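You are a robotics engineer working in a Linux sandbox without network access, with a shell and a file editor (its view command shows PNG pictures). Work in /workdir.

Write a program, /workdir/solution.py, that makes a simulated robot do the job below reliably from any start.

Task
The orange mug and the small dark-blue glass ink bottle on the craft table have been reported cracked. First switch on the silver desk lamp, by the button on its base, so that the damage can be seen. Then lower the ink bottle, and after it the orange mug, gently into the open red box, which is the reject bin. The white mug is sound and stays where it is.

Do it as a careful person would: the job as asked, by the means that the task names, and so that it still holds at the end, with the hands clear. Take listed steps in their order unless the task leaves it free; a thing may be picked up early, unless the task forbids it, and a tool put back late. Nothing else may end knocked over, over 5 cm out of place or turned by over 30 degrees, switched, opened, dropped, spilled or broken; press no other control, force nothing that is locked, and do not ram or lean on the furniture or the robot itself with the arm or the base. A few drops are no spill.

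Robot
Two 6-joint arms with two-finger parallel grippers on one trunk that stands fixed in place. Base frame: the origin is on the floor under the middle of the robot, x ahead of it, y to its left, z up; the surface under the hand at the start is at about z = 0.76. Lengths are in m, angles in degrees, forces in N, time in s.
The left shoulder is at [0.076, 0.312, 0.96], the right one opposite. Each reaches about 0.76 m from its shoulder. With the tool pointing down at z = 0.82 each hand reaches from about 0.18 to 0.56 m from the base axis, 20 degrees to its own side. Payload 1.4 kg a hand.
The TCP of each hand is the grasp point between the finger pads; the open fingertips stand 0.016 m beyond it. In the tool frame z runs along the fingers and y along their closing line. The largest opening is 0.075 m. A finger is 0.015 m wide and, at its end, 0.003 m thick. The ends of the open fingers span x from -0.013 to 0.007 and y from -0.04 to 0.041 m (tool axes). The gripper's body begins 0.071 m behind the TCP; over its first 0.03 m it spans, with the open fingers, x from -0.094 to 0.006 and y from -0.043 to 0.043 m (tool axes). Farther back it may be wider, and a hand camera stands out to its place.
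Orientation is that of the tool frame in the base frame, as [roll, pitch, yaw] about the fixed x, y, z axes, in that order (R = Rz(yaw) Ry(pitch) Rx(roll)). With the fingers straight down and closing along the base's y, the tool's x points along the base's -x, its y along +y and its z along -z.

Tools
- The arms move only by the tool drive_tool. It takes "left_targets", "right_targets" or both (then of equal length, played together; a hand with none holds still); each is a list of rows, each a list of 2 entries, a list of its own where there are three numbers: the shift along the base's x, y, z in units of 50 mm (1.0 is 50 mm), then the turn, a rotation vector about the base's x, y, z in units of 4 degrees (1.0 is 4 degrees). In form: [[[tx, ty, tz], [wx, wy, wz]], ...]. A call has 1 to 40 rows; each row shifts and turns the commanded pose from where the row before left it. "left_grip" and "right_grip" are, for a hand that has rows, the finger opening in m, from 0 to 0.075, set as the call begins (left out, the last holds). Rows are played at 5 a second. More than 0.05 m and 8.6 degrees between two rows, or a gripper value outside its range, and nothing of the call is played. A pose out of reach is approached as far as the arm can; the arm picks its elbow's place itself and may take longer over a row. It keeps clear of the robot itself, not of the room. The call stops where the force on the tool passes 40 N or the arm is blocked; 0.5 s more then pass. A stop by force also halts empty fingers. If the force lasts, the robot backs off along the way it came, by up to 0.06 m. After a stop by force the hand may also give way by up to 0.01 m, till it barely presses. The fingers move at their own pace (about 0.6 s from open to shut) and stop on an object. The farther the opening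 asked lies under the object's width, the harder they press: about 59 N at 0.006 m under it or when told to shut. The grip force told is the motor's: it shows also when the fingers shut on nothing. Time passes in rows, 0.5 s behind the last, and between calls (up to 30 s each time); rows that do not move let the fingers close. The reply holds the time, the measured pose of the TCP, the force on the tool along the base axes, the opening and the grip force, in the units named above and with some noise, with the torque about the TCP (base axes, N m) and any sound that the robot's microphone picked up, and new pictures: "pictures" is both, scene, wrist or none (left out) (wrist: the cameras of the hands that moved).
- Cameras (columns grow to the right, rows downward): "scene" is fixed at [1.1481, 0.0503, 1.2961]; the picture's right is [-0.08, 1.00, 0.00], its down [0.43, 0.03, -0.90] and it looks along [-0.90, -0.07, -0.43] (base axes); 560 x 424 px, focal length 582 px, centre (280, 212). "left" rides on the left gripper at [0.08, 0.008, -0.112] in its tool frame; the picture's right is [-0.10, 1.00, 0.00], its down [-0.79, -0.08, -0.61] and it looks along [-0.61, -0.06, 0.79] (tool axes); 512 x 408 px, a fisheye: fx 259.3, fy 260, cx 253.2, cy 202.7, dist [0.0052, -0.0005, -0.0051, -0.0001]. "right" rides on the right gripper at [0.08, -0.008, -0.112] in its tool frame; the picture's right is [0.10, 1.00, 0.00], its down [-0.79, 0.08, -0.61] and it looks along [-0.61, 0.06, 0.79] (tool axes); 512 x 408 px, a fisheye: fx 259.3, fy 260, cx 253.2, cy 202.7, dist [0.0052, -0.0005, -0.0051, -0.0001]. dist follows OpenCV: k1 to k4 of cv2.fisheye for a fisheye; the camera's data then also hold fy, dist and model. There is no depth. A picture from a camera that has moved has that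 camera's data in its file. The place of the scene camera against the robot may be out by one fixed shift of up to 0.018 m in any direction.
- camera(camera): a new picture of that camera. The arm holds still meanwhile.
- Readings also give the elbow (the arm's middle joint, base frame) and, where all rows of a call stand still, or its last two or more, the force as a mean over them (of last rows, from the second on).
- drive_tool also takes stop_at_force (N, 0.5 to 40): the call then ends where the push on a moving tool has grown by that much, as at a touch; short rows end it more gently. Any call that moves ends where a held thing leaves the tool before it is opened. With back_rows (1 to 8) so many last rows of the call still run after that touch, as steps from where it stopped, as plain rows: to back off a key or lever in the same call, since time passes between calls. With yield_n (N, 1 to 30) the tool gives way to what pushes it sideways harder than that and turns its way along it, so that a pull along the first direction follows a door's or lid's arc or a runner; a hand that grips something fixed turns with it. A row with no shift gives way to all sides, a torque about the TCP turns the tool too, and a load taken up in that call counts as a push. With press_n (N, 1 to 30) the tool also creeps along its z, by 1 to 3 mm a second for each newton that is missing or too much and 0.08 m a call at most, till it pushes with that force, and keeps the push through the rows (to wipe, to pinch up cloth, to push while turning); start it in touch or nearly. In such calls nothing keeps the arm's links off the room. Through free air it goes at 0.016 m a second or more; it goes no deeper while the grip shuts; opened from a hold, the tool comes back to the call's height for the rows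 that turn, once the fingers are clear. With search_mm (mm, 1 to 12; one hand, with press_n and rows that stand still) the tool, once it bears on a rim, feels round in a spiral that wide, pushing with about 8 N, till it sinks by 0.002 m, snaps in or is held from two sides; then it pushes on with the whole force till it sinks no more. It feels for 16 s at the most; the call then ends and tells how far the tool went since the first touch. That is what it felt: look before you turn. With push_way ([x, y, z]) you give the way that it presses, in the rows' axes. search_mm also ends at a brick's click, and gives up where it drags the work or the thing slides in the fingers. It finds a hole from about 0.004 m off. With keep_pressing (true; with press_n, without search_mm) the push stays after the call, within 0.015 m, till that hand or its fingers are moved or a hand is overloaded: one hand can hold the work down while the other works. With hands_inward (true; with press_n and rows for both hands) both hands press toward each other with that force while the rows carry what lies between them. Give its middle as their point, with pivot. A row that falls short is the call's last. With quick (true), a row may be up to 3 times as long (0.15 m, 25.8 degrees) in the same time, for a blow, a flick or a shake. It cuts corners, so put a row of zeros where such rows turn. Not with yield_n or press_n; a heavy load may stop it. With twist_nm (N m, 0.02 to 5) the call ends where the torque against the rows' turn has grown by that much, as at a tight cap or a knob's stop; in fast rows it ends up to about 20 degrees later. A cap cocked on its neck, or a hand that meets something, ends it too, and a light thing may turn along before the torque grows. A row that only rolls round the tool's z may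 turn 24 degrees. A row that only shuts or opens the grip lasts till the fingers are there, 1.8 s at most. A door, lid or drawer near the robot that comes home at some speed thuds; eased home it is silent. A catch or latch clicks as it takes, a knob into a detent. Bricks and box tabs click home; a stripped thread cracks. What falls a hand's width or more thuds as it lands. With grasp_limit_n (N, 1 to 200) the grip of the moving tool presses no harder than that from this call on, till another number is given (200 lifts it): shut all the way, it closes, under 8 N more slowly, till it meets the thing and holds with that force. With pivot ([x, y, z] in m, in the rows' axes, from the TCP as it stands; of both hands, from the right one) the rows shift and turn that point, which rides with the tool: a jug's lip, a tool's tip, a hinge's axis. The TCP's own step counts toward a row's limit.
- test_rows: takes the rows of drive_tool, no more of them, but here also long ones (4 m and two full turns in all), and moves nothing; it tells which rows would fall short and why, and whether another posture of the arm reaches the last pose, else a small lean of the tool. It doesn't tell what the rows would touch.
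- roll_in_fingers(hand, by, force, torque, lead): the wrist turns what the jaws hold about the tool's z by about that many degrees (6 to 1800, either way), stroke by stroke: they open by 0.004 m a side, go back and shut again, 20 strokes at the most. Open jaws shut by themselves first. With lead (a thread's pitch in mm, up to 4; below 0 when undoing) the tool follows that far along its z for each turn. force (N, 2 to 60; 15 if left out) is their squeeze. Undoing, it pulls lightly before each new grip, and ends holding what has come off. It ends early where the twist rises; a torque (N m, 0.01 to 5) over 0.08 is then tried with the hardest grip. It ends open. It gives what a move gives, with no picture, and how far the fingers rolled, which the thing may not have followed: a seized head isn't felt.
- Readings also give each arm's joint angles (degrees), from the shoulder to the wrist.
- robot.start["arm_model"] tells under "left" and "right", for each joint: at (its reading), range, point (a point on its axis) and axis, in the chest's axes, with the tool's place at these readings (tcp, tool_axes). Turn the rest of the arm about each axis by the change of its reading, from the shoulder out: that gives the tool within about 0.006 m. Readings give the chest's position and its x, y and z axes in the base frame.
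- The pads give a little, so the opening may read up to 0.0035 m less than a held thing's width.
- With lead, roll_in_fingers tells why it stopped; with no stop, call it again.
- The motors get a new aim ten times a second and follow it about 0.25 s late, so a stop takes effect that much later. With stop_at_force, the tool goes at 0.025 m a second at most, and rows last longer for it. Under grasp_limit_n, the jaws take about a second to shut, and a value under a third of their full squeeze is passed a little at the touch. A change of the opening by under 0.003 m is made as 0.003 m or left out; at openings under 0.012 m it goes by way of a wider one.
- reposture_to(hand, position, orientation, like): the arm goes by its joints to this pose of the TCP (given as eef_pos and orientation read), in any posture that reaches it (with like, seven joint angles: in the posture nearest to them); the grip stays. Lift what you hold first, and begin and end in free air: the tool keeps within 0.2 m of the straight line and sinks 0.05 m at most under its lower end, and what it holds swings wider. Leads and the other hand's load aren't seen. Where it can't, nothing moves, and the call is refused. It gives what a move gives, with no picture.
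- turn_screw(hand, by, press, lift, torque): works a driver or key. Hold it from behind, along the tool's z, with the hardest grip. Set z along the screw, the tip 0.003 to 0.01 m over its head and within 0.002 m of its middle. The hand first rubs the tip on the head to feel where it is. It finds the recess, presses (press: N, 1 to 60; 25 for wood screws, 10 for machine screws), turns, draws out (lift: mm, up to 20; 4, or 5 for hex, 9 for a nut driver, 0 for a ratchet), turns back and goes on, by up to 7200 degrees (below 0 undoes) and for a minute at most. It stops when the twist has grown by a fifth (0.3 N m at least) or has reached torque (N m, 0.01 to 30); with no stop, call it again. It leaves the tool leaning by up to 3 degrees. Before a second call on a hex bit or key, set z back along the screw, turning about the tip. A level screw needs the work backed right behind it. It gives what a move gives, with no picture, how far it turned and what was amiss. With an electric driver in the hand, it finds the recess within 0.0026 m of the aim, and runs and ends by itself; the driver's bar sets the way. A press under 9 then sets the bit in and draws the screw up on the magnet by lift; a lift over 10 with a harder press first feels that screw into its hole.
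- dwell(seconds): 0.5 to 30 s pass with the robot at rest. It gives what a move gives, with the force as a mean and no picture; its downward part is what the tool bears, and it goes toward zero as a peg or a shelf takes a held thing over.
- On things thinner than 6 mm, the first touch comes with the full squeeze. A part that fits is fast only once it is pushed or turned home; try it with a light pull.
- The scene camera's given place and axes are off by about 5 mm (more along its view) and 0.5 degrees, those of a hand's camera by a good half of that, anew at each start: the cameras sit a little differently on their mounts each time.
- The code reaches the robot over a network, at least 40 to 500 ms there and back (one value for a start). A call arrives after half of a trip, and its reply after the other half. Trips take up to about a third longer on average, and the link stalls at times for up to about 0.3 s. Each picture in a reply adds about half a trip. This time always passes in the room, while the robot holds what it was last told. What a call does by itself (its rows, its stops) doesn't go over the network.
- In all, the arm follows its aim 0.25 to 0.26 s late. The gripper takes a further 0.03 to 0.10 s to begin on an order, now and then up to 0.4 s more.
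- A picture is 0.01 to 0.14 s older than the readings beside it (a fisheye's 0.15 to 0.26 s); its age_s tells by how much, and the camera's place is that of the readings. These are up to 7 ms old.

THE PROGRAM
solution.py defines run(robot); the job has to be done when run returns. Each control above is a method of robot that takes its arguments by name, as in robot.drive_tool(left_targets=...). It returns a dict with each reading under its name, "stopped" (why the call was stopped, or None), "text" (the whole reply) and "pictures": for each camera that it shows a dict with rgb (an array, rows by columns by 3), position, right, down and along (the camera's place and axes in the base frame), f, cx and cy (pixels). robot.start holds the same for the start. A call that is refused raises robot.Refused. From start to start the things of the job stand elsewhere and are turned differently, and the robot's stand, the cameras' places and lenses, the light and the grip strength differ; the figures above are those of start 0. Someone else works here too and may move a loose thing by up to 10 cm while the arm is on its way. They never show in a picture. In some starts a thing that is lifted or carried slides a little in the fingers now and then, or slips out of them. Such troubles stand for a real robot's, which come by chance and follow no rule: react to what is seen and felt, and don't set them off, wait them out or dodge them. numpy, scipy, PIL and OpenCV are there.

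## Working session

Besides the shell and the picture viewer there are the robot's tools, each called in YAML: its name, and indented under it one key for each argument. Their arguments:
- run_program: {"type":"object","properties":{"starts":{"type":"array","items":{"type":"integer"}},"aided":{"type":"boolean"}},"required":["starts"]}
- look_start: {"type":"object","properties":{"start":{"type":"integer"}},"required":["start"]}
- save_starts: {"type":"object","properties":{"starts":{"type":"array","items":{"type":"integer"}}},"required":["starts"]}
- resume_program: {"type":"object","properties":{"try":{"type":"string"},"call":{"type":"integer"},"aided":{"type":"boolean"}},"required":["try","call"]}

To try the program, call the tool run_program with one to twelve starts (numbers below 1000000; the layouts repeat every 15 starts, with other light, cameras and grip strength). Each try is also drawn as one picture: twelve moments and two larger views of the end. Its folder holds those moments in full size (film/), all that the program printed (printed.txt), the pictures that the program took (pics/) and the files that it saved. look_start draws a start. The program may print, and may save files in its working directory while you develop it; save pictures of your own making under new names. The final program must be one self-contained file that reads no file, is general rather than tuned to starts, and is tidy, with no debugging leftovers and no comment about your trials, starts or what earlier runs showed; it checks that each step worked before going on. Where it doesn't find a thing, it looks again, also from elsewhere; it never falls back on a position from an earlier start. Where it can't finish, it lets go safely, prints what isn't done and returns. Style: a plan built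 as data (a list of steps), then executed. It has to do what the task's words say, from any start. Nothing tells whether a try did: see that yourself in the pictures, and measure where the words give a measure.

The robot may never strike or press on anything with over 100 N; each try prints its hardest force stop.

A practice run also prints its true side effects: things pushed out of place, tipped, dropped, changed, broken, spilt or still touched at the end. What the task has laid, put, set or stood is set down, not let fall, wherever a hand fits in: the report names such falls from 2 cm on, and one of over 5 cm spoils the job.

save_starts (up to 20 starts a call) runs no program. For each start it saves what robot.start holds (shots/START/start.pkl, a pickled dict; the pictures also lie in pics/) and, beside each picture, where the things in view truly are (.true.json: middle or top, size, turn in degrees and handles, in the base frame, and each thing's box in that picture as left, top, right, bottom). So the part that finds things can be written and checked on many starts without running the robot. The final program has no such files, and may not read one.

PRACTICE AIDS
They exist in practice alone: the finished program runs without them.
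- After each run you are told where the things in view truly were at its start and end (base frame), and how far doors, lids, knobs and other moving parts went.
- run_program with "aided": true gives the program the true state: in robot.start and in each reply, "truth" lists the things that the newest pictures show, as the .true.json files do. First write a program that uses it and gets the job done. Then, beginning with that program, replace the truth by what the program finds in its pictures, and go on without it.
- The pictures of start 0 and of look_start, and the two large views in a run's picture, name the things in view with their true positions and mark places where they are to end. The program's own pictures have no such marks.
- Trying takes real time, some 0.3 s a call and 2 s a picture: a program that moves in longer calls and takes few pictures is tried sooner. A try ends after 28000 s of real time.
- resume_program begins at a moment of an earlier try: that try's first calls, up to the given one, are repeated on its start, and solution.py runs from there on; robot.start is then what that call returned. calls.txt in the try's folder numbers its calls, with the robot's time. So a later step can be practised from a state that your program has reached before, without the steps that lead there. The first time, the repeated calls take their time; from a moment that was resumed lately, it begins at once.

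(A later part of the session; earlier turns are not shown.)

```bash
cd /workdir && cat src/a_geometry.py src/b_view.py
```

```text
"""Switch the desk lamp on, then lower the ink bottle and the orange mug into the red box.

The left hand presses the lamp's button and the right hand carries. Things are found by fitting
their shapes to the hand cameras' pictures; the same fit tells how far each hand truly is from its
readings. Poses are chosen for reach and clearance, and each step is checked before the next.
Lengths are in metres, angles in radians.
"""
from collections import namedtuple

import cv2
import numpy as np
from scipy.ndimage import gaussian_filter1d, map_coordinates
from scipy.spatial.transform import Rotation

DEG = np.pi / 180
UP = np.array([0.0, 0.0, 1.0])
TABLE = 0.76
OPEN = 0.075

BOX_HALF, BOX_HEIGHT, BOX_WALL = 0.085, 0.08, 0.004
MUG_RADIUS, MUG_HEIGHT, MUG_WALL = 0.035, 0.09, 0.005
BOTTLE_RADIUS, BOTTLE_HEIGHT = 0.0255, 0.07
BUTTON = np.array([0.056, 0.0, 0.025])  # middle of its top; the lamp's x points to the button
FINGERTIP = np.array([0.004, 0.0, 0.016])  # the corner that leads when the tool leans


class Trouble(Exception):
    """A step cannot be carried on as begun."""


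# ---------------------------------------------------------------- geometry

class Pose(namedtuple("Pose", "axes origin")):
    """A rigid pose, or an array of them."""

    def __matmul__(self, other):
        return Pose(self.axes @ other.axes, self.point(other.origin))

    def point(self, local):
        return (self.axes @ np.asarray(local, float)[..., None])[..., 0] + self.origin

    def points(self, local):
        return local @ np.swapaxes(self.axes, -1, -2) + self.origin[..., None, :]

    def inverse(self):
        back = np.swapaxes(self.axes, -1, -2)
        return Pose(back, -(back @ self.origin[..., None])[..., 0])

    def shifted(self, shift):
        return Pose(self.axes, self.origin + shift)

    def moved(self, step):
        """Turned about its origin by step[:3] and shifted by step[3:]."""
        return Pose(turn(step[:3]) @ self.axes, self.origin + step[3:])

    def step_to(self, other):
        angle = Rotation.from_matrix(other.axes @ self.axes.T).as_rotvec()
        return np.r_[angle, other.origin - self.origin]

    def pick(self, index):
        return Pose(self.axes[index], self.origin[index])


def stack(poses):
    return Pose(*map(np.array, zip(*poses)))


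def extent(step):
    """The length of a step, with its turn counted a third of a metre out."""
    return max(np.linalg.norm(step[3:]), np.linalg.norm(step[:3]) / 3)


def turn(vector):
    return Rotation.from_rotvec(vector).as_matrix()


def yawed(angle):
    return turn(np.multiply.outer(angle, UP))


def unit(vectors):
    return vectors / (np.linalg.norm(vectors, axis=-1, keepdims=True) + 1e-12)


def bearing(vector):
    return np.arctan2(vector[..., 1], vector[..., 0])


def tool_axes(heading, lean):
    """Fingers down, leaning toward the heading, with a level closing line."""
    return yawed(heading) @ turn(np.multiply.outer(lean, [0, -1, 0])) @ np.diag([-1.0, 1.0, -1.0])


def grid(*ranges):
    return np.stack(np.meshgrid(*ranges, indexing="ij"), -1).reshape(-1, len(ranges))


def lathe(*rings, sides=32):
    """Points on level circles, each given as (radius, height)."""
    a = np.arange(sides) * 2 * np.pi / sides
    return np.vstack([np.c_[r * np.cos(a), r * np.sin(a), np.full(sides, z)] for r, z in rings])


def rod(start, end, radius):
    ball = radius * lathe((0.5, -0.87), (0.87, -0.5), (1, 0), (0.87, 0.5), (0.5, 0.87), sides=12)
    return np.vstack([ball + start, ball + end])


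def finger(side, gap, levels, across=2):
    """Points round a finger's cross-sections at the given tool z."""
    far = np.interp(levels, [-0.055, -0.04, -0.02, 0.016], [-0.096, -0.064, -0.04, -0.008])
    thick = np.interp(levels, [-0.06, -0.03, 0.0, 0.016], [0.027, 0.015, 0.0055, 0.0023])
    face = gap / 2 + 0.0005
    return np.vstack([grid(np.linspace(x, 0.0068, across), [side * face, side * (face + t)], [z])
                      for x, t, z in zip(far, thick, levels)])


# Each thing is a stack of convex parts, lowest first, with the colour class that marks them.
SHAPES = {
    "box": [("red", grid([-BOX_HALF, BOX_HALF], [-BOX_HALF, BOX_HALF], [0, BOX_HEIGHT]))],
    "mug": [("orange", lathe((0.0305, 0), (0.0333, 0.003), (MUG_RADIUS, 0.089), (0.034, MUG_HEIGHT)))],
    "bottle": [("dark", lathe((0.023, 0), (BOTTLE_RADIUS, 0.002), (BOTTLE_RADIUS, 0.008))),
               (None, lathe((BOTTLE_RADIUS, 0.008), (BOTTLE_RADIUS, 0.04))),
               ("dark", lathe((BOTTLE_RADIUS, 0.04), (BOTTLE_RADIUS, 0.042), (0.0135, 0.055))),
               ("dark", lathe((0.0155, 0.055), (0.0155, BOTTLE_HEIGHT)))],
    "lamp": [("metal", lathe((0.0775, 0.018), sides=64)),
             ("spot", lathe((0.0075, -0.0065), (0.0075, 0)) + BUTTON),
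             (None, lathe((0.017, 0.025), (0.02, 0.07)))],
}
HANDLE = np.array([[0.035, 0, 0.025], [0.0575, 0, 0.025], [0.067, 0, 0.036],
                   [0.067, 0, 0.064], [0.0575, 0, 0.075], [0.035, 0, 0.075]])
COVERS = dict(SHAPES, mug=SHAPES["mug"] + [(None, rod(a, b, 0.0055)) for a, b in zip(HANDLE, HANDLE[1:])])


# ---------------------------------------------------------------- one picture

def disc(radius):
    return cv2.getStructuringElement(cv2.MORPH_ELLIPSE, (2 * radius + 1, 2 * radius + 1))


def sample(image, pixels):
    return map_coordinates(image, [pixels[..., 1], pixels[..., 0]], order=1)


def camera_pose(picture):
    axes = np.array([picture["right"], picture["down"], picture["along"]], float).T
    return Pose(Rotation.from_matrix(axes).as_matrix(), np.array(picture["position"], float))


class View:
    """A hand camera's picture. All points and poses here are in the camera's frame."""

    def __init__(self, picture, tool, gap):
        self.focal = np.array([picture["f"], picture.get("fy", picture["f"])])
        self.centre = np.array([picture["cx"], picture["cy"]])
        self.bend = np.r_[np.asarray(picture["dist"])[::-1], 1.0]
        self.rgb = np.asarray(picture["rgb"], np.float32)
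        self.size = self.rgb.shape[:2]
        self.blind = self.hand_mask(tool, gap)
        self.classify(camera_pose(picture).inverse())

    def project(self, points):
        off = np.hypot(points[..., 0], points[..., 1]) + 1e-9
        angle = np.arctan2(off, points[..., 2])
        scale = angle * np.polyval(self.bend, np.minimum(angle, 1.5) ** 2) / off
        return self.centre + self.focal * points[..., :2] * scale[..., None]

    def ray(self, pixel):
        flat = (pixel - self.centre) / self.focal
        angle = bent = np.linalg.norm(flat)
        for _ in range(4):
            angle = bent / np.polyval(self.bend, angle ** 2)
        return np.r_[np.sin(angle) * unit(flat), np.cos(angle)]

    def hand_mask(self, tool, gap):
        """The pixels taken up by the hand or lying outside the lens's circle."""
        parts = [(None, finger(side, gap, levels)) for side in (-1, 1)
                 for levels in ([0.016, 0.0], [0.0, -0.03], [-0.03, -0.07])]
        blind = self.cover(parts, tool, 5)
        v, u = np.indices(self.size)
        blind |= v > self.project(tool.point([-0.09, 0, -0.04]))[1]
        blind |= np.hypot(u - self.centre[0], v - self.centre[1]) > 1.05 * self.focal[0]
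        blind[:2] = blind[:, :2] = blind[:, -2:] = True
        return blind

    def classify(self, base):
        """Sort the pixels by colour, with the table top as the white."""
        spots = self.project(base.points(grid(np.arange(0.2, 0.7, 0.01), np.arange(-0.5, 0.4, 0.01), [TABLE])))
        spots = spots[sample((~self.blind).astype(np.float32), spots) > 0.99].astype(int)
        colours = self.rgb[spots[:, 1], spots[:, 0]] if len(spots) > 30 else self.rgb[~self.blind]
        level = colours.min(axis=1)
        colours = colours[level >= 0.6 * np.percentile(level, 90)]
        warmth = colours[:, 0] / (colours[:, 2] + 1)
        white = np.median(colours[warmth <= np.percentile(warmth, 60)], axis=0)
        self.colour = cv2.GaussianBlur(self.rgb, (0, 0), 0.7) / white.astype(np.float32)
        self.grey = self.colour.mean(axis=2)
        log = np.log(self.colour + 0.03)
        redness, yellowness = log[..., 0] - log[..., 1], log[..., 1] - log[..., 2]
        red = (redness > 0.6) & (yellowness < 0.45 * redness) & (yellowness > -0.25)
        orange = (yellowness > 0.55) & (redness > 0.15) & (redness < 1.1 * yellowness) & ~red
        depth, apart = (cv2.distanceTransform(m.astype(np.uint8), cv2.DIST_L2, 3) for m in (orange, ~orange))
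        orange |= (yellowness > 0.2) & (redness > 0.13) & ~red & (apart < 4 + 0.5 * depth.max())  # its sheen
        blue = (self.grey < 0.45) & (yellowness < -0.25)
        dark = blue | (self.grey < 0.45) & (np.abs(redness) < 0.35) & (yellowness < 0.3)
        around = cv2.morphologyEx(self.grey, cv2.MORPH_CLOSE, np.ones((33, 33), np.uint8))
        masks = {"red": red, "orange": orange, "dark": dark, "blue": blue,
                 "spot": (self.grey < 0.5 * around) & ~red & ~orange}
        self.masks = {name: mask.astype(np.float32) for name, mask in masks.items()}

    def outline(self, points):
        """Evenly spaced points along the visible outline of a convex part."""
        ahead = unit(points.mean(axis=0))
        depth = points @ ahead
        if depth.min() < 0.005 or ahead[2] < -0.1:
            return np.zeros((0, 3))
        across = unit(np.cross(ahead, [0.01, 1.0, 0.0]))
        flat = points @ np.c_[across, np.cross(ahead, across)] / depth[:, None]
        corners = cv2.convexHull(flat.astype(np.float32), returnPoints=False)[:, 0]
        ring = points[np.r_[corners, corners[0]]]
        run = np.r_[0, np.cumsum(np.linalg.norm(np.diff(unit(ring), axis=0), axis=1))]
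        marks = np.linspace(0, run[-1], max(12, int(run[-1] * self.focal[0] / 2.5)), endpoint=False)
        return np.column_stack([np.interp(marks, run, ring[:, k]) for k in range(3)])

    def paint(self, parts, pose):
        """A picture of the parts' numbers (from 1), and each part's outline."""
        numbers = np.zeros(self.size, np.uint8)
        outlines = [self.outline(pose.points(points)) for _, points in parts]
        from_below = pose.inverse().origin[2] < 0.02
        for k in range(len(parts))[::-1 if from_below else 1]:
            if len(outlines[k]):
                corners = np.round(self.project(outlines[k]) * 16).astype(np.int32)
                cv2.fillPoly(numbers, [corners], k + 1, shift=4)
        return numbers, outlines

    def cover(self, parts, pose, margin=3):
        return cv2.dilate(self.paint(parts, pose)[0], disc(margin)) > 0

    def blobs(self, colour, hidden):
        """Middle, area and bounding size of the patches of a colour class, largest first."""
        mask = (self.masks[colour] * ~hidden).astype(np.uint8)
        _, _, stats, middles = cv2.connectedComponentsWithStats(mask)
        order = np.argsort(-stats[1:, 4]) + 1
        return [(middles[k], stats[k, 4], stats[k, 2:4]) for k in order if stats[k, 4] >= 10]

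    def ring_support(self, rings, hidden):
        """How well the picture's edges run along each closed ring of points (up to 1)."""
        pixels = self.project(rings)
        tangents = unit(np.roll(pixels, -1, -2) - np.roll(pixels, 1, -2))
        down, right = (sample(g, pixels) for g in np.gradient(cv2.GaussianBlur(self.grey, (0, 0), 1.0)))
        across = np.abs(right * tangents[..., 1] - down * tangents[..., 0])
        along = np.abs(right * tangents[..., 0] + down * tangents[..., 1])
        clear = sample((~hidden).astype(np.float32), pixels)
        support = (np.tanh(across / 0.03) - np.tanh(along / 0.03)) * clear
        return support.sum(axis=-1) / np.maximum(clear.sum(axis=-1), 0.7 * clear.shape[-1])

    def match(self, parts, pose, hidden, reach):
        """Slide a shape over the picture: how well it fits at best (up to 1), the pixel shift
        there, and the share of it that is in sight."""
        colour = next(c for c, _ in parts[::-1] if c)
        numbers = self.paint(parts, pose)[0]
        marked = np.array([False] + [c == colour for c, _ in parts])[numbers]
        area = np.count_nonzero(numbers)
        if area < 20:
            return 0.0, np.zeros(2), 0.0
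        near = cv2.dilate(numbers, disc(int(np.clip(0.12 * area ** 0.5, 3, 10))))
        x, y, w, h = cv2.boundingRect(near)
        inner = marked[y:y + h, x:x + w].astype(np.float32)
        outer = (near[y:y + h, x:x + w] > 0) - inner

        def overlap(image, template):
            window = np.pad(image, reach)[y:y + h + 2 * reach, x:x + w + 2 * reach]
            return cv2.matchTemplate(window, template, cv2.TM_CCORR)

        known = (~hidden).astype(np.float32)
        found = self.masks[colour] * known
        in_sight = overlap(known, inner)
        score = overlap(found, inner) / (np.maximum(in_sight, 0.4 * inner.sum()) + overlap(found, outer) + 1)
        row, column = np.unravel_index(score.argmax(), score.shape)
        return score[row, column], np.array([column, row], float) - reach, in_sight[row, column] / (inner.sum() + 1)

    def edges(self, parts, pose, hidden, reach):
        """Pair outline points (in the thing's frame) with the picture's edges beside them.
        Gives points, edge pixels and edge normals, and how many points were tried."""
        numbers, outlines = self.paint(parts, pose)
        numbers = np.pad(numbers, 1)
        colours = np.array([None] + [c for c, _ in parts])
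        offsets = np.arange(-reach - 2.5, reach + 2.6, 0.5)
        pairs, tried = [np.zeros((0, 7))], 0

        def number_at(pixels):
            u, v = np.clip(np.round(pixels).astype(int) + 1, 0, np.array(self.size[::-1]) + 1).T
            return numbers[v, u]

        for k, ((colour, _), ring) in enumerate(zip(parts, outlines)):
            if colour is None or not len(ring):
                continue
            pixels = self.project(ring)
            normals = unit(np.roll(pixels, -1, 0) - np.roll(pixels, 1, 0))[:, ::-1] * [1, -1]
            normals *= np.sign(np.sum(normals * (pixels - pixels.mean(axis=0))))
            keep = (number_at(pixels - 1.5 * normals) == k + 1) & (colours[number_at(pixels + 2.5 * normals)] != colour)
            lines = pixels[:, None] + offsets[:, None] * normals[:, None]
            clear = sample((~hidden).astype(np.float32), lines) > 0.99
            keep &= clear[:, len(offsets) // 2]
            tried += np.count_nonzero(keep)
            profile = np.stack([sample(self.colour[..., c], lines) for c in range(3)], -1)
            slope = np.linalg.norm(profile[:, 6:-4] - profile[:, 4:-6], axis=-1)
            worth = slope * (clear[:, :-10] & clear[:, 10:]) * np.exp(-0.5 * (offsets[5:-5] / reach) ** 2)
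            if colour in self.masks:
                inside = sample(self.masks[colour], lines)
                grey = profile.mean(axis=-1)
                brighter = (grey[:, 10:] > 1.4 * grey[:, :-10] + 0.04) & (colour in ("dark", "spot"))
                worth *= inside[:, 1:-9] * np.maximum(1 - inside[:, 10:], brighter)
            worth[:, 1:-1] *= (slope[:, 1:-1] >= slope[:, :-2]) & (slope[:, 1:-1] >= slope[:, 2:])
            best = worth[:, 1:-1].argmax(axis=1) + 1
            rows = np.arange(len(ring))
            before, peak, after = (slope[rows, best + d] for d in (-1, 0, 1))
            along = offsets[5:-5][best] + 0.25 * (after - before) / np.maximum(2 * peak - before - after, 1e-6)
            keep &= worth[rows, best] > 0.025
            pairs.append(np.c_[pose.inverse().points(ring), pixels + along[:, None] * normals, normals][keep])
        pairs = np.vstack(pairs)
        return pairs[:, :3], pairs[:, 3:5], pairs[:, 5:], tried

    def fit(self, prior, spread, poses_of, shapes, reaches, guess=None):
        """Refine a state and its covariance so that the shapes, placed by poses_of(state), lie on
        the picture's edges. Each shape is (parts, hidden pixels). Also gives the share of each
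        outline that was met."""
        state, information = prior if guess is None else guess, np.linalg.inv(spread)
        for reach in reaches:
            pairs = [self.edges(parts, pose, hidden, reach) for (parts, hidden), pose in zip(shapes, poses_of(state))]

            def misses(x):
                return np.concatenate([np.sum((self.project(pose.points(points)) - pixels) * normals, axis=1)
                                       for (points, pixels, normals, _), pose in zip(pairs, poses_of(x))])

            counts = [len(points) for points, *_ in pairs]
            trust = np.repeat([min(1.0, 30 / max(n, 1)) for n in counts], counts)
            for _ in range(2):
                miss = misses(state)
                slopes = np.column_stack([(misses(state + 1e-5 * e) - miss) / 1e-5 for e in np.eye(len(state))])
                weights = trust / (1 + (3 * miss / reach) ** 2)
                normal = information + slopes.T @ (weights[:, None] * slopes)
                state = state - np.linalg.solve(normal, slopes.T @ (weights * miss) + information @ (state - prior))
            close = np.split(np.abs(misses(state)) < 1.5, np.cumsum(counts)[:-1])
            met = [np.count_nonzero(c) / max(pair[3], 10) for c, pair in zip(close, pairs)]
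        return state, np.linalg.inv(normal), met
```

```bash
cd /workdir && cat src/c_arm.py src/d_scene.py
```

```text
# ---------------------------------------------------------------- one arm

class Arm:
    """An arm's readings, kinematics and motions. Poses given to it are true poses: `error` is
    the step from the read pose of the tool to the true one."""

    FRICTION = np.array([0.25, 0.55, 0.55, 0.4, 0.42, 0.3]) * DEG  # how far joints trail their aim
    STIFFNESS = np.array([80, 80, 80, 10, 10, 10])  # N m to the radian
    STRAIGHTEST_ELBOW = 24 * DEG

    def __init__(self, robot, side):
        self.robot, self.side = robot, side
        start = robot.start
        model = start["arm_model"][side]
        chest = Pose(np.array(start["chest axes"], float).T, np.array(start["chest position"], float))
        self.live = [k for k, (low, high) in enumerate(model["range"]) if high > low]
        self.rest = np.array(model["at"])[self.live] * DEG
        self.limits = np.array(model["range"])[self.live].T * DEG
        self.limits[0, 2] = self.STRAIGHTEST_ELBOW
        self.pivots = chest.points(np.array(model["point"])[self.live])
        self.hinges = unit(np.array(model["axis"])[self.live] @ chest.axes.T)
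        tool = Rotation.from_matrix(np.array(model["tool_axes"]).T).as_matrix()
        self.rest_tool = chest @ Pose(tool, np.array(model["tcp"]))
        self.error = np.zeros(6)
        self.held, self.hold = None, None  # the thing in the fingers and its pose in the tool's frame
        self.sag = self.bare_sag = np.zeros(6)  # how far joints rest from their aim, friction apart
        self.sag_gain = 0.5
        self.sounds = []
        self.read(start)
        self.command = self.reading
        self.stated_mount = self.mount = self.reading.inverse() @ camera_pose(start["pictures"][side])

    def read(self, reply):
        angles = Rotation.from_euler("xyz", reply[self.side + "_orientation"], degrees=True)
        self.reading = Pose(angles.as_matrix(), np.array(reply[self.side + "_eef_pos"], float))
        self.joints = np.array(reply[self.side + "_joint angles"])[self.live] * DEG
        self.gap = reply[self.side + "_finger_gap"]

    @property
    def pose(self):
        return self.reading.moved(self.error)

    def outward(self, point):
        """The heading from the shoulder to a point."""
        return bearing(point - self.pivots[0])

    def forward(self, joints):
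        """The tool's pose and the joints' points and axes."""
        chain = Pose(np.eye(3), np.zeros(3))
        points, axes = [], []
        for k, (pivot, hinge) in enumerate(zip(self.pivots, self.hinges)):
            swing = turn(np.multiply.outer(joints[..., k] - self.rest[k], hinge))
            chain = chain @ Pose(swing, pivot - swing @ pivot)
            points.append(chain.point(pivot))
            axes.append(chain.axes @ hinge)
        return chain @ self.rest_tool, np.stack(points, -2), np.stack(axes, -2)

    def solve(self, goal, rounds=16):
        """Joint angles for poses as read, and by how much they miss."""
        joints = np.broadcast_to(self.joints, goal.origin.shape[:-1] + (6,))
        for _ in range(rounds):
            tool, points, axes = self.forward(joints)
            twist = 0.5 * np.cross(tool.axes, goal.axes, axis=-2).sum(axis=-1)
            miss = np.concatenate([0.2 * twist, goal.origin - tool.origin], -1)
            slopes = np.concatenate([0.2 * axes, np.cross(axes, tool.origin[..., None, :] - points)], -1)
            normal = slopes @ np.swapaxes(slopes, -1, -2) + 1e-4 * np.eye(6)
            change = np.linalg.solve(normal, slopes @ miss[..., None])[..., 0]
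            change /= np.maximum(1, np.abs(change).max(axis=-1, keepdims=True) / 0.5)
            joints = np.clip(joints + change, *self.limits)
        return joints, np.linalg.norm(miss, axis=-1)

    def drive(self, aims, grip=None, pause=2, **options):
        """Play a list of commanded poses, then pause for some rows. Gives the reason for a stop."""
        aims = [self.command] + aims + (aims[-1:] or [self.command]) * pause
        if grip is not None:
            options[self.side + "_grip"] = float(np.clip(grip, 0, OPEN))
        for first in range(0, len(aims) - 1, 40):
            part = aims[first:first + 41]
            steps = [a.step_to(b) for a, b in zip(part, part[1:])]
            rows = [[(s[3:] / 0.05).tolist(), (s[:3] / (4 * DEG)).tolist()] for s in steps]
            reply = self.robot.drive_tool(**{self.side + "_targets": rows}, **options)
            self.read(reply)
            self.sounds += [line for line in reply["text"].splitlines() if line.startswith("heard")]
            stop = reply["stopped"] or ("out of reach" if "hand out of reach" in reply["text"] else None)
            self.command = self.reading if stop else part[-1]
            if self.held and (self.gap < GRIPS[self.held].least_gap or "left the tool" in (stop or "")):
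                lost = self.held
                self.unload()
                raise Trouble(f"the {lost} slipped out of the fingers")
            if stop:
                return stop
        return None

    @staticmethod
    def line(start, end, pace):
        """Poses from start to end that ease in and out; pace is the mean length of a row."""
        step = start.step_to(end)
        count = int(extent(step) / pace) + 1
        return [start.moved(step * (1 - np.cos(np.pi * (k + 1) / count)) / 2) for k in range(count)]

    def led(self, pose, joints, lead):
        """The aim that lies beyond a pose by these joint angles."""
        return pose.moved(self.forward(joints)[0].step_to(self.forward(joints + lead)[0]))

    def move(self, goal, pace=0.01, **options):
        """Go straight to a pose, with each joint's aim leading by its friction and its sag."""
        aim = goal.moved(-self.error)
        step = self.reading.step_to(aim)
        step *= min(1, 0.03 / (extent(step) + 1e-9))
        marks = [self.reading, self.reading.moved(step), aim.moved(-step), aim, self.command]
        now, early, late, wanted, pulled = self.solve(stack(marks))[0]
        ways = [np.sign(change) * (np.abs(change) > 0.1 * DEG) for change in (early - now, wanted - late)]
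        slack = np.clip(pulled - now - self.sag, -self.FRICTION, self.FRICTION)
        first, last = (self.sag + np.where(way, way * self.FRICTION, slack) for way in ways)
        start, end = self.led(self.reading, now, first), self.led(aim, wanted, last)
        stop = self.drive(self.line(self.command, start, 0.015) + self.line(start, end, pace), **options)
        if not stop:
            short = wanted - self.solve(self.reading)[0]
            self.sag = self.sag + np.where(ways[1], self.sag_gain * np.clip(short, -3 * DEG, 3 * DEG), 0)
            self.sag_gain = max(0.25, self.sag_gain * 0.65)
        return stop

    def settle(self, goal, within):
        """Move to a pose and take out what is left over, unless something is in the way."""
        for attempt in range(3):
            if self.distance(goal) < within or (attempt and self.distance(goal) > 0.02):
                break
            stop = self.move(goal)
            if stop:
                return stop
        return None

    def push(self, point, force):
        """Bear straight down with a point of the tool, by bending each joint's spring for its
        share of the force. Gives how far the point sank."""
        joints = self.solve(self.reading)[0]
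        tool, pivots, hinges = self.forward(joints)
        torques = np.cross(hinges, tool.point(point) - pivots) @ -UP * force
        lead = self.sag + torques / self.STIFFNESS + np.tanh(torques / 0.1) * self.FRICTION
        height = self.reading.point(point)[2]
        self.drive(self.line(self.command, self.led(self.reading, joints, lead), 0.008))
        return height - self.reading.point(point)[2]

    def load(self, name, hold):
        self.held, self.hold, self.bare_sag, self.sag_gain = name, hold, self.sag, 0.9

    def unload(self):
        self.held, self.sag = None, self.bare_sag

    def grip(self, gap, **options):
        self.drive([], grip=gap, pause=6, **options)

    def distance(self, goal):
        return np.linalg.norm(goal.origin - self.pose.origin)

    def view(self):
        """A new picture, and the tool's read pose that goes with it."""
        picture = self.robot.camera(camera=self.side)["pictures"][self.side]
        return View(picture, self.mount.inverse(), self.gap), camera_pose(picture) @ self.stated_mount.inverse()

    def calibrate_mount(self):
        """Find where the camera truly sits, from the open fingertips in its picture."""
        view, _ = self.view()
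        tips = [("dark", finger(side, self.gap, [0.016, 0.0])) for side in (-1, 1)]
        tool = self.stated_mount.inverse()
        shift, _, (met,) = view.fit(np.zeros(3), np.eye(3) * 0.003 ** 2, lambda x: [tool.shifted(x)],
                                    [(tips, np.zeros(view.size, bool))], [8, 5, 3, 2])
        if met > 0.45:
            self.mount = tool.shifted(shift).inverse()
        return met > 0.45


# ---------------------------------------------------------------- what stands where

HEIGHTS = {"box": BOX_HEIGHT, "mug": MUG_HEIGHT, "bottle": BOTTLE_HEIGHT, "lamp": 0.04}
SEED_COLOURS = {"box": "red", "mug": "orange", "bottle": "blue"}
TURNS = {"box": np.arange(-40, 50, 10) * DEG, "mug": [0.0], "bottle": [0.0]}
ALL_ROUND = np.arange(0, 360, 4) * DEG
FARTHEST_MOVE = 0.16
BOX_OPENING = [(None, grid([-0.08, 0.08], [-0.08, 0.08], [BOX_HEIGHT]))]
FLOOR = TABLE + BOX_WALL


def on_level(view, camera, pixel, level):
    """Where a pixel's ray meets a level plane within the arms' range, else None."""
    ray = camera.axes @ view.ray(pixel)
    if ray[2] < -0.15:
        point = camera.origin + ray * (level - camera.origin[2]) / ray[2]
        if 0.15 < point[0] < 0.8 and abs(point[1]) < 0.65:
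            return point
    return None


class Scene:
    """A Kalman filter over both hands' errors and each thing's place (x, y, yaw)."""

    SLOTS = {"left": slice(0, 6), "right": slice(6, 12), "box": slice(12, 15),
             "mug": slice(15, 18), "bottle": slice(18, 21), "lamp": slice(21, 24)}

    def __init__(self):
        self.state = np.zeros(24)
        self.spread = np.diag(([3 * DEG] * 3 + [0.006] * 3) * 2 + [0.05, 0.05, 0.3] * 4) ** 2
        self.known = set()
        self.last_look = {}
        self.handle_votes = np.zeros(len(ALL_ROUND))

    def place(self, name):
        return self.state[self.SLOTS[name]]

    def in_box(self, name, place=None):
        if name == "box" or "box" not in self.known or (place is None and name not in self.known):
            return False
        place = self.place(name) if place is None else place
        return np.abs(self.pose("box").inverse().point([place[0], place[1], 0])[:2]).max() < BOX_HALF

    def pose(self, name, place=None):
        x, y, yaw = place = self.place(name) if place is None else place
        return Pose(yawed(yaw), np.array([x, y, FLOOR if self.in_box(name, place) else TABLE]))

    def middle(self, name, place=None):
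        return self.pose(name, place).point(UP * HEIGHTS[name] / 2)

    def restart(self, name, place, doubt=0.05):
        """Take a thing to be newly put at about this place."""
        slot = self.SLOTS[name]
        self.state[slot] = place
        self.spread[slot, :] = self.spread[:, slot] = 0
        self.spread[slot, slot] = np.diag([doubt, doubt, 0.3]) ** 2
        self.known.add(name)
        if name == "mug":
            self.handle_votes = 0.01 * np.cos(ALL_ROUND - place[2])

    def loosen(self, name, doubts):
        self.spread[self.SLOTS[name], self.SLOTS[name]] += np.diag(doubts) ** 2

    def hidden(self, view, camera, name, places, blind):
        """The pixels in which other things may cover this one."""
        hidden, into = blind.copy(), camera.inverse()
        if name not in places:
            return hidden
        away = {n: np.linalg.norm(self.middle(n, p) - camera.origin) for n, p in places.items()}
        for other, place in places.items():
            pose = into @ self.pose(other, place)
            if other == "box" and self.in_box(name, places[name]):
                hidden |= view.cover(SHAPES["box"], pose) & ~view.cover(BOX_OPENING, pose, 0)
            elif other != "lamp" and (away[other] < away[name] or (name == "box" and self.in_box(other, place))):
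                hidden |= view.cover(COVERS[other], pose)
        return hidden

    def slide(self, view, camera, name, place, hidden, reach):
        """The best match near a place: its score, its place and the share in sight."""
        into = camera.inverse()
        score, shift, sight = view.match(SHAPES[name], into @ self.pose(name, place), hidden, reach)
        middle = self.middle(name, place)
        point = on_level(view, camera, view.project(into.point(middle)) + shift, middle[2])
        return (0.0, place, sight) if point is None else (score, np.r_[point[:2], place[2]], sight)

    def search(self, view, camera, name, place, hidden, reach):
        """Like slide, but over all turns too; the given turn is kept unless another fits better."""
        _, place, _ = self.slide(view, camera, name, place, hidden, reach)
        tries = [self.slide(view, camera, name, place + [0, 0, extra], hidden, 10) for extra in TURNS[name]]
        return tries[np.argmax([t[0] + 0.01 * (extra == 0) for t, extra in zip(tries, TURNS[name])])]

    def find(self, view, camera, name, hidden, blind):
        """Where the picture shows a thing, first trying where it was; None if it does not."""
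        best = (0.0, None, 0.0)
        if name in self.known:
            near = self.search(view, camera, name, self.place(name).copy(), hidden, 30)
            if near[2] > (0.25 if name == "box" else 0.45):
                best = near
            if best[0] > 0.7:
                return best[1]
        for pixel, _, _ in view.blobs(SEED_COLOURS[name], blind)[:5]:
            point = on_level(view, camera, pixel, TABLE + HEIGHTS[name] / 2)
            if point is not None and self.may_be_at(name, point):
                found = self.search(view, camera, name, np.r_[point[:2], self.place(name)[2]], blind, 40)
                if found[0] > max(best[0] + 0.05, 0.6) and found[2] > 0.6:
                    best = found
        return best[1] if best[0] > 0.55 else None

    def may_be_at(self, name, point):
        return name not in self.known or np.linalg.norm(point[:2] - self.place(name)[:2]) < FARTHEST_MOVE

    def find_handle(self, view, camera, hidden):
        """Turn the mug to where the pictures so far show its handle best."""
        mug = camera.inverse() @ Pose(np.eye(3), self.pose("mug").origin)
        line = np.vstack([np.linspace(a, b, 4, endpoint=False) for a, b in zip(HANDLE, HANDLE[1:])])
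        pixels = view.project(mug.points(line @ yawed(-ALL_ROUND)))
        clear = sample((~(hidden | view.cover(SHAPES["mug"], mug, 2))).astype(np.float32), pixels)
        votes = np.mean((sample(view.masks["orange"], pixels) - 0.4) * clear, axis=1)
        self.handle_votes = 0.85 * self.handle_votes + gaussian_filter1d(votes, 1, mode="wrap")
        self.place("mug")[2] = ALL_ROUND[self.handle_votes.argmax()]

    def find_lamp(self, view, camera, hidden):
        """Look for a dark spot of the button's size with the edge of the lamp's base round it."""
        rings = (SHAPES["lamp"][0][1] - BUTTON + 0.003 * UP) @ yawed(-ALL_ROUND)
        best, place = 0.33, None
        for pixel, area, size in view.blobs("spot", hidden):
            button = on_level(view, camera, pixel, TABLE + BUTTON[2] - 0.003)
            if button is None or area < 0.55 * size.prod() or size.max() > 2 * size.min():
                continue
            sight = button - camera.origin
            if not self.may_be_at("lamp", button):
                continue
            if not 0.4 < area / (np.pi * (0.0075 * view.focal[0] / np.linalg.norm(sight)) ** 2) < 2.0:
                continue
            scales = np.arange(0.88, 1.13, 0.03)[:, None, None, None]
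            support = view.ring_support((rings + scales * sight) @ camera.axes, hidden).max(axis=0)
            if support.max() > best:
                best, yaw = support.max(), ALL_ROUND[support.argmax()]
                place = np.r_[(button - yawed(yaw) @ BUTTON)[:2], yaw]
        return place

    def has_moved(self, view, camera_at, name, place):
        """Whether a thing shows farther from its old place than the doubts about both allow."""
        def pixel(state):
            return view.project(camera_at(state).inverse().point(self.middle(name, state[self.SLOTS[name]])))

        expected = pixel(self.state)
        slopes = np.column_stack([(pixel(self.state + 1e-5 * e) - expected) / 1e-5 for e in np.eye(24)])
        off = view.project(camera_at(self.state).inverse().point(self.middle(name, place))) - expected
        return off @ np.linalg.solve(slopes @ self.spread @ slopes.T + 4 * np.eye(2), off) > 14

    def follow_hold(self, view, arm):
        """Measure how the held thing sits in the fingers; true if it was seen."""
        parts, pose = SHAPES[arm.held], arm.mount.inverse() @ arm.hold
        middle = pose.point(UP * HEIGHTS[arm.held] / 2)
        score, shift, _ = view.match(parts, pose, view.blind, 30)
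        if score < 0.3:
            return False
        guess = np.r_[0, 0, 0, view.ray(view.project(middle) + shift) * np.linalg.norm(middle) - middle]
        centred = Pose(pose.axes, middle)

        def posed(step):
            return [centred.moved(step) @ centred.inverse() @ pose]

        step, _, (met,) = view.fit(np.zeros(6), np.diag([0.15] * 3 + [0.01] * 3) ** 2, posed,
                                   [(parts, view.blind)], [14, 10, 6, 4, 2.5], guess)
        if met > 0.4:
            arm.hold = arm.mount @ posed(step)[0]
        return met > 0.4

    def look(self, arm, follow=True):
        """Take a picture with a hand's camera and update from it. Gives the names of what it showed."""
        view, reading = arm.view()
        way = np.linalg.norm(reading.origin - self.last_look.get(arm.side, reading.origin))
        self.last_look[arm.side] = reading.origin
        self.loosen(arm.side, [(0.15 + 2 * way) * DEG] * 3 + [0.001 + 0.02 * way] * 3)
        for name in SHAPES:
            self.loosen(name, [0.0007, 0.0007, 0.01])

        def camera_at(state):
            return reading.moved(state[self.SLOTS[arm.side]]) @ arm.mount

        seen, blind = set(), view.blind
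        if arm.held:
            if follow and self.follow_hold(view, arm):
                seen.add(arm.held)
            blind = blind | view.cover(COVERS[arm.held], arm.mount.inverse() @ arm.hold, 5)

        camera = camera_at(self.state)
        places = {name: self.place(name).copy() for name in self.known}
        found = {}
        for name in SHAPES:
            if name != arm.held and (name != "lamp" or arm.side == "left"):
                hidden = self.hidden(view, camera, name, places, blind)
                place = (self.find_lamp(view, camera, hidden) if name == "lamp"
                         else self.find(view, camera, name, hidden, blind))
                if place is not None:
                    places[name] = found[name] = place
        hidden = {name: self.hidden(view, camera, name, places, blind) for name in found}
        before = self.state, self.spread, self.known
        while found:
            self.state, self.spread, self.known = (item.copy() for item in before)
            for name, place in found.items():
                place[2] = self.place(name)[2] + (place[2] - self.place(name)[2] + np.pi) % (2 * np.pi) - np.pi
                if (name not in self.known or abs(place[2] - self.place(name)[2]) > 12 * DEG
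                        or self.has_moved(view, camera_at, name, place)):
                    self.restart(name, place)
            guess = self.state.copy()
            for name, place in found.items():
                guess[self.SLOTS[name]] = place

            def posed(state):
                into = camera_at(state).inverse()
                return [into @ self.pose(name, state[self.SLOTS[name]]) for name in found]

            self.state, self.spread, met = view.fit(self.state, self.spread, posed,
                                                    [(SHAPES[n], hidden[n]) for n in found], [7, 5, 3, 2], guess)
            if min(met) > 0.4:
                break
            del found[list(found)[np.argmin(met)]]
        else:
            self.state, self.spread, self.known = before
        arm.error = self.state[self.SLOTS[arm.side]].copy()
        if "mug" in found:
            self.find_handle(view, camera_at(self.state), hidden["mug"])
        return seen | set(found)
```

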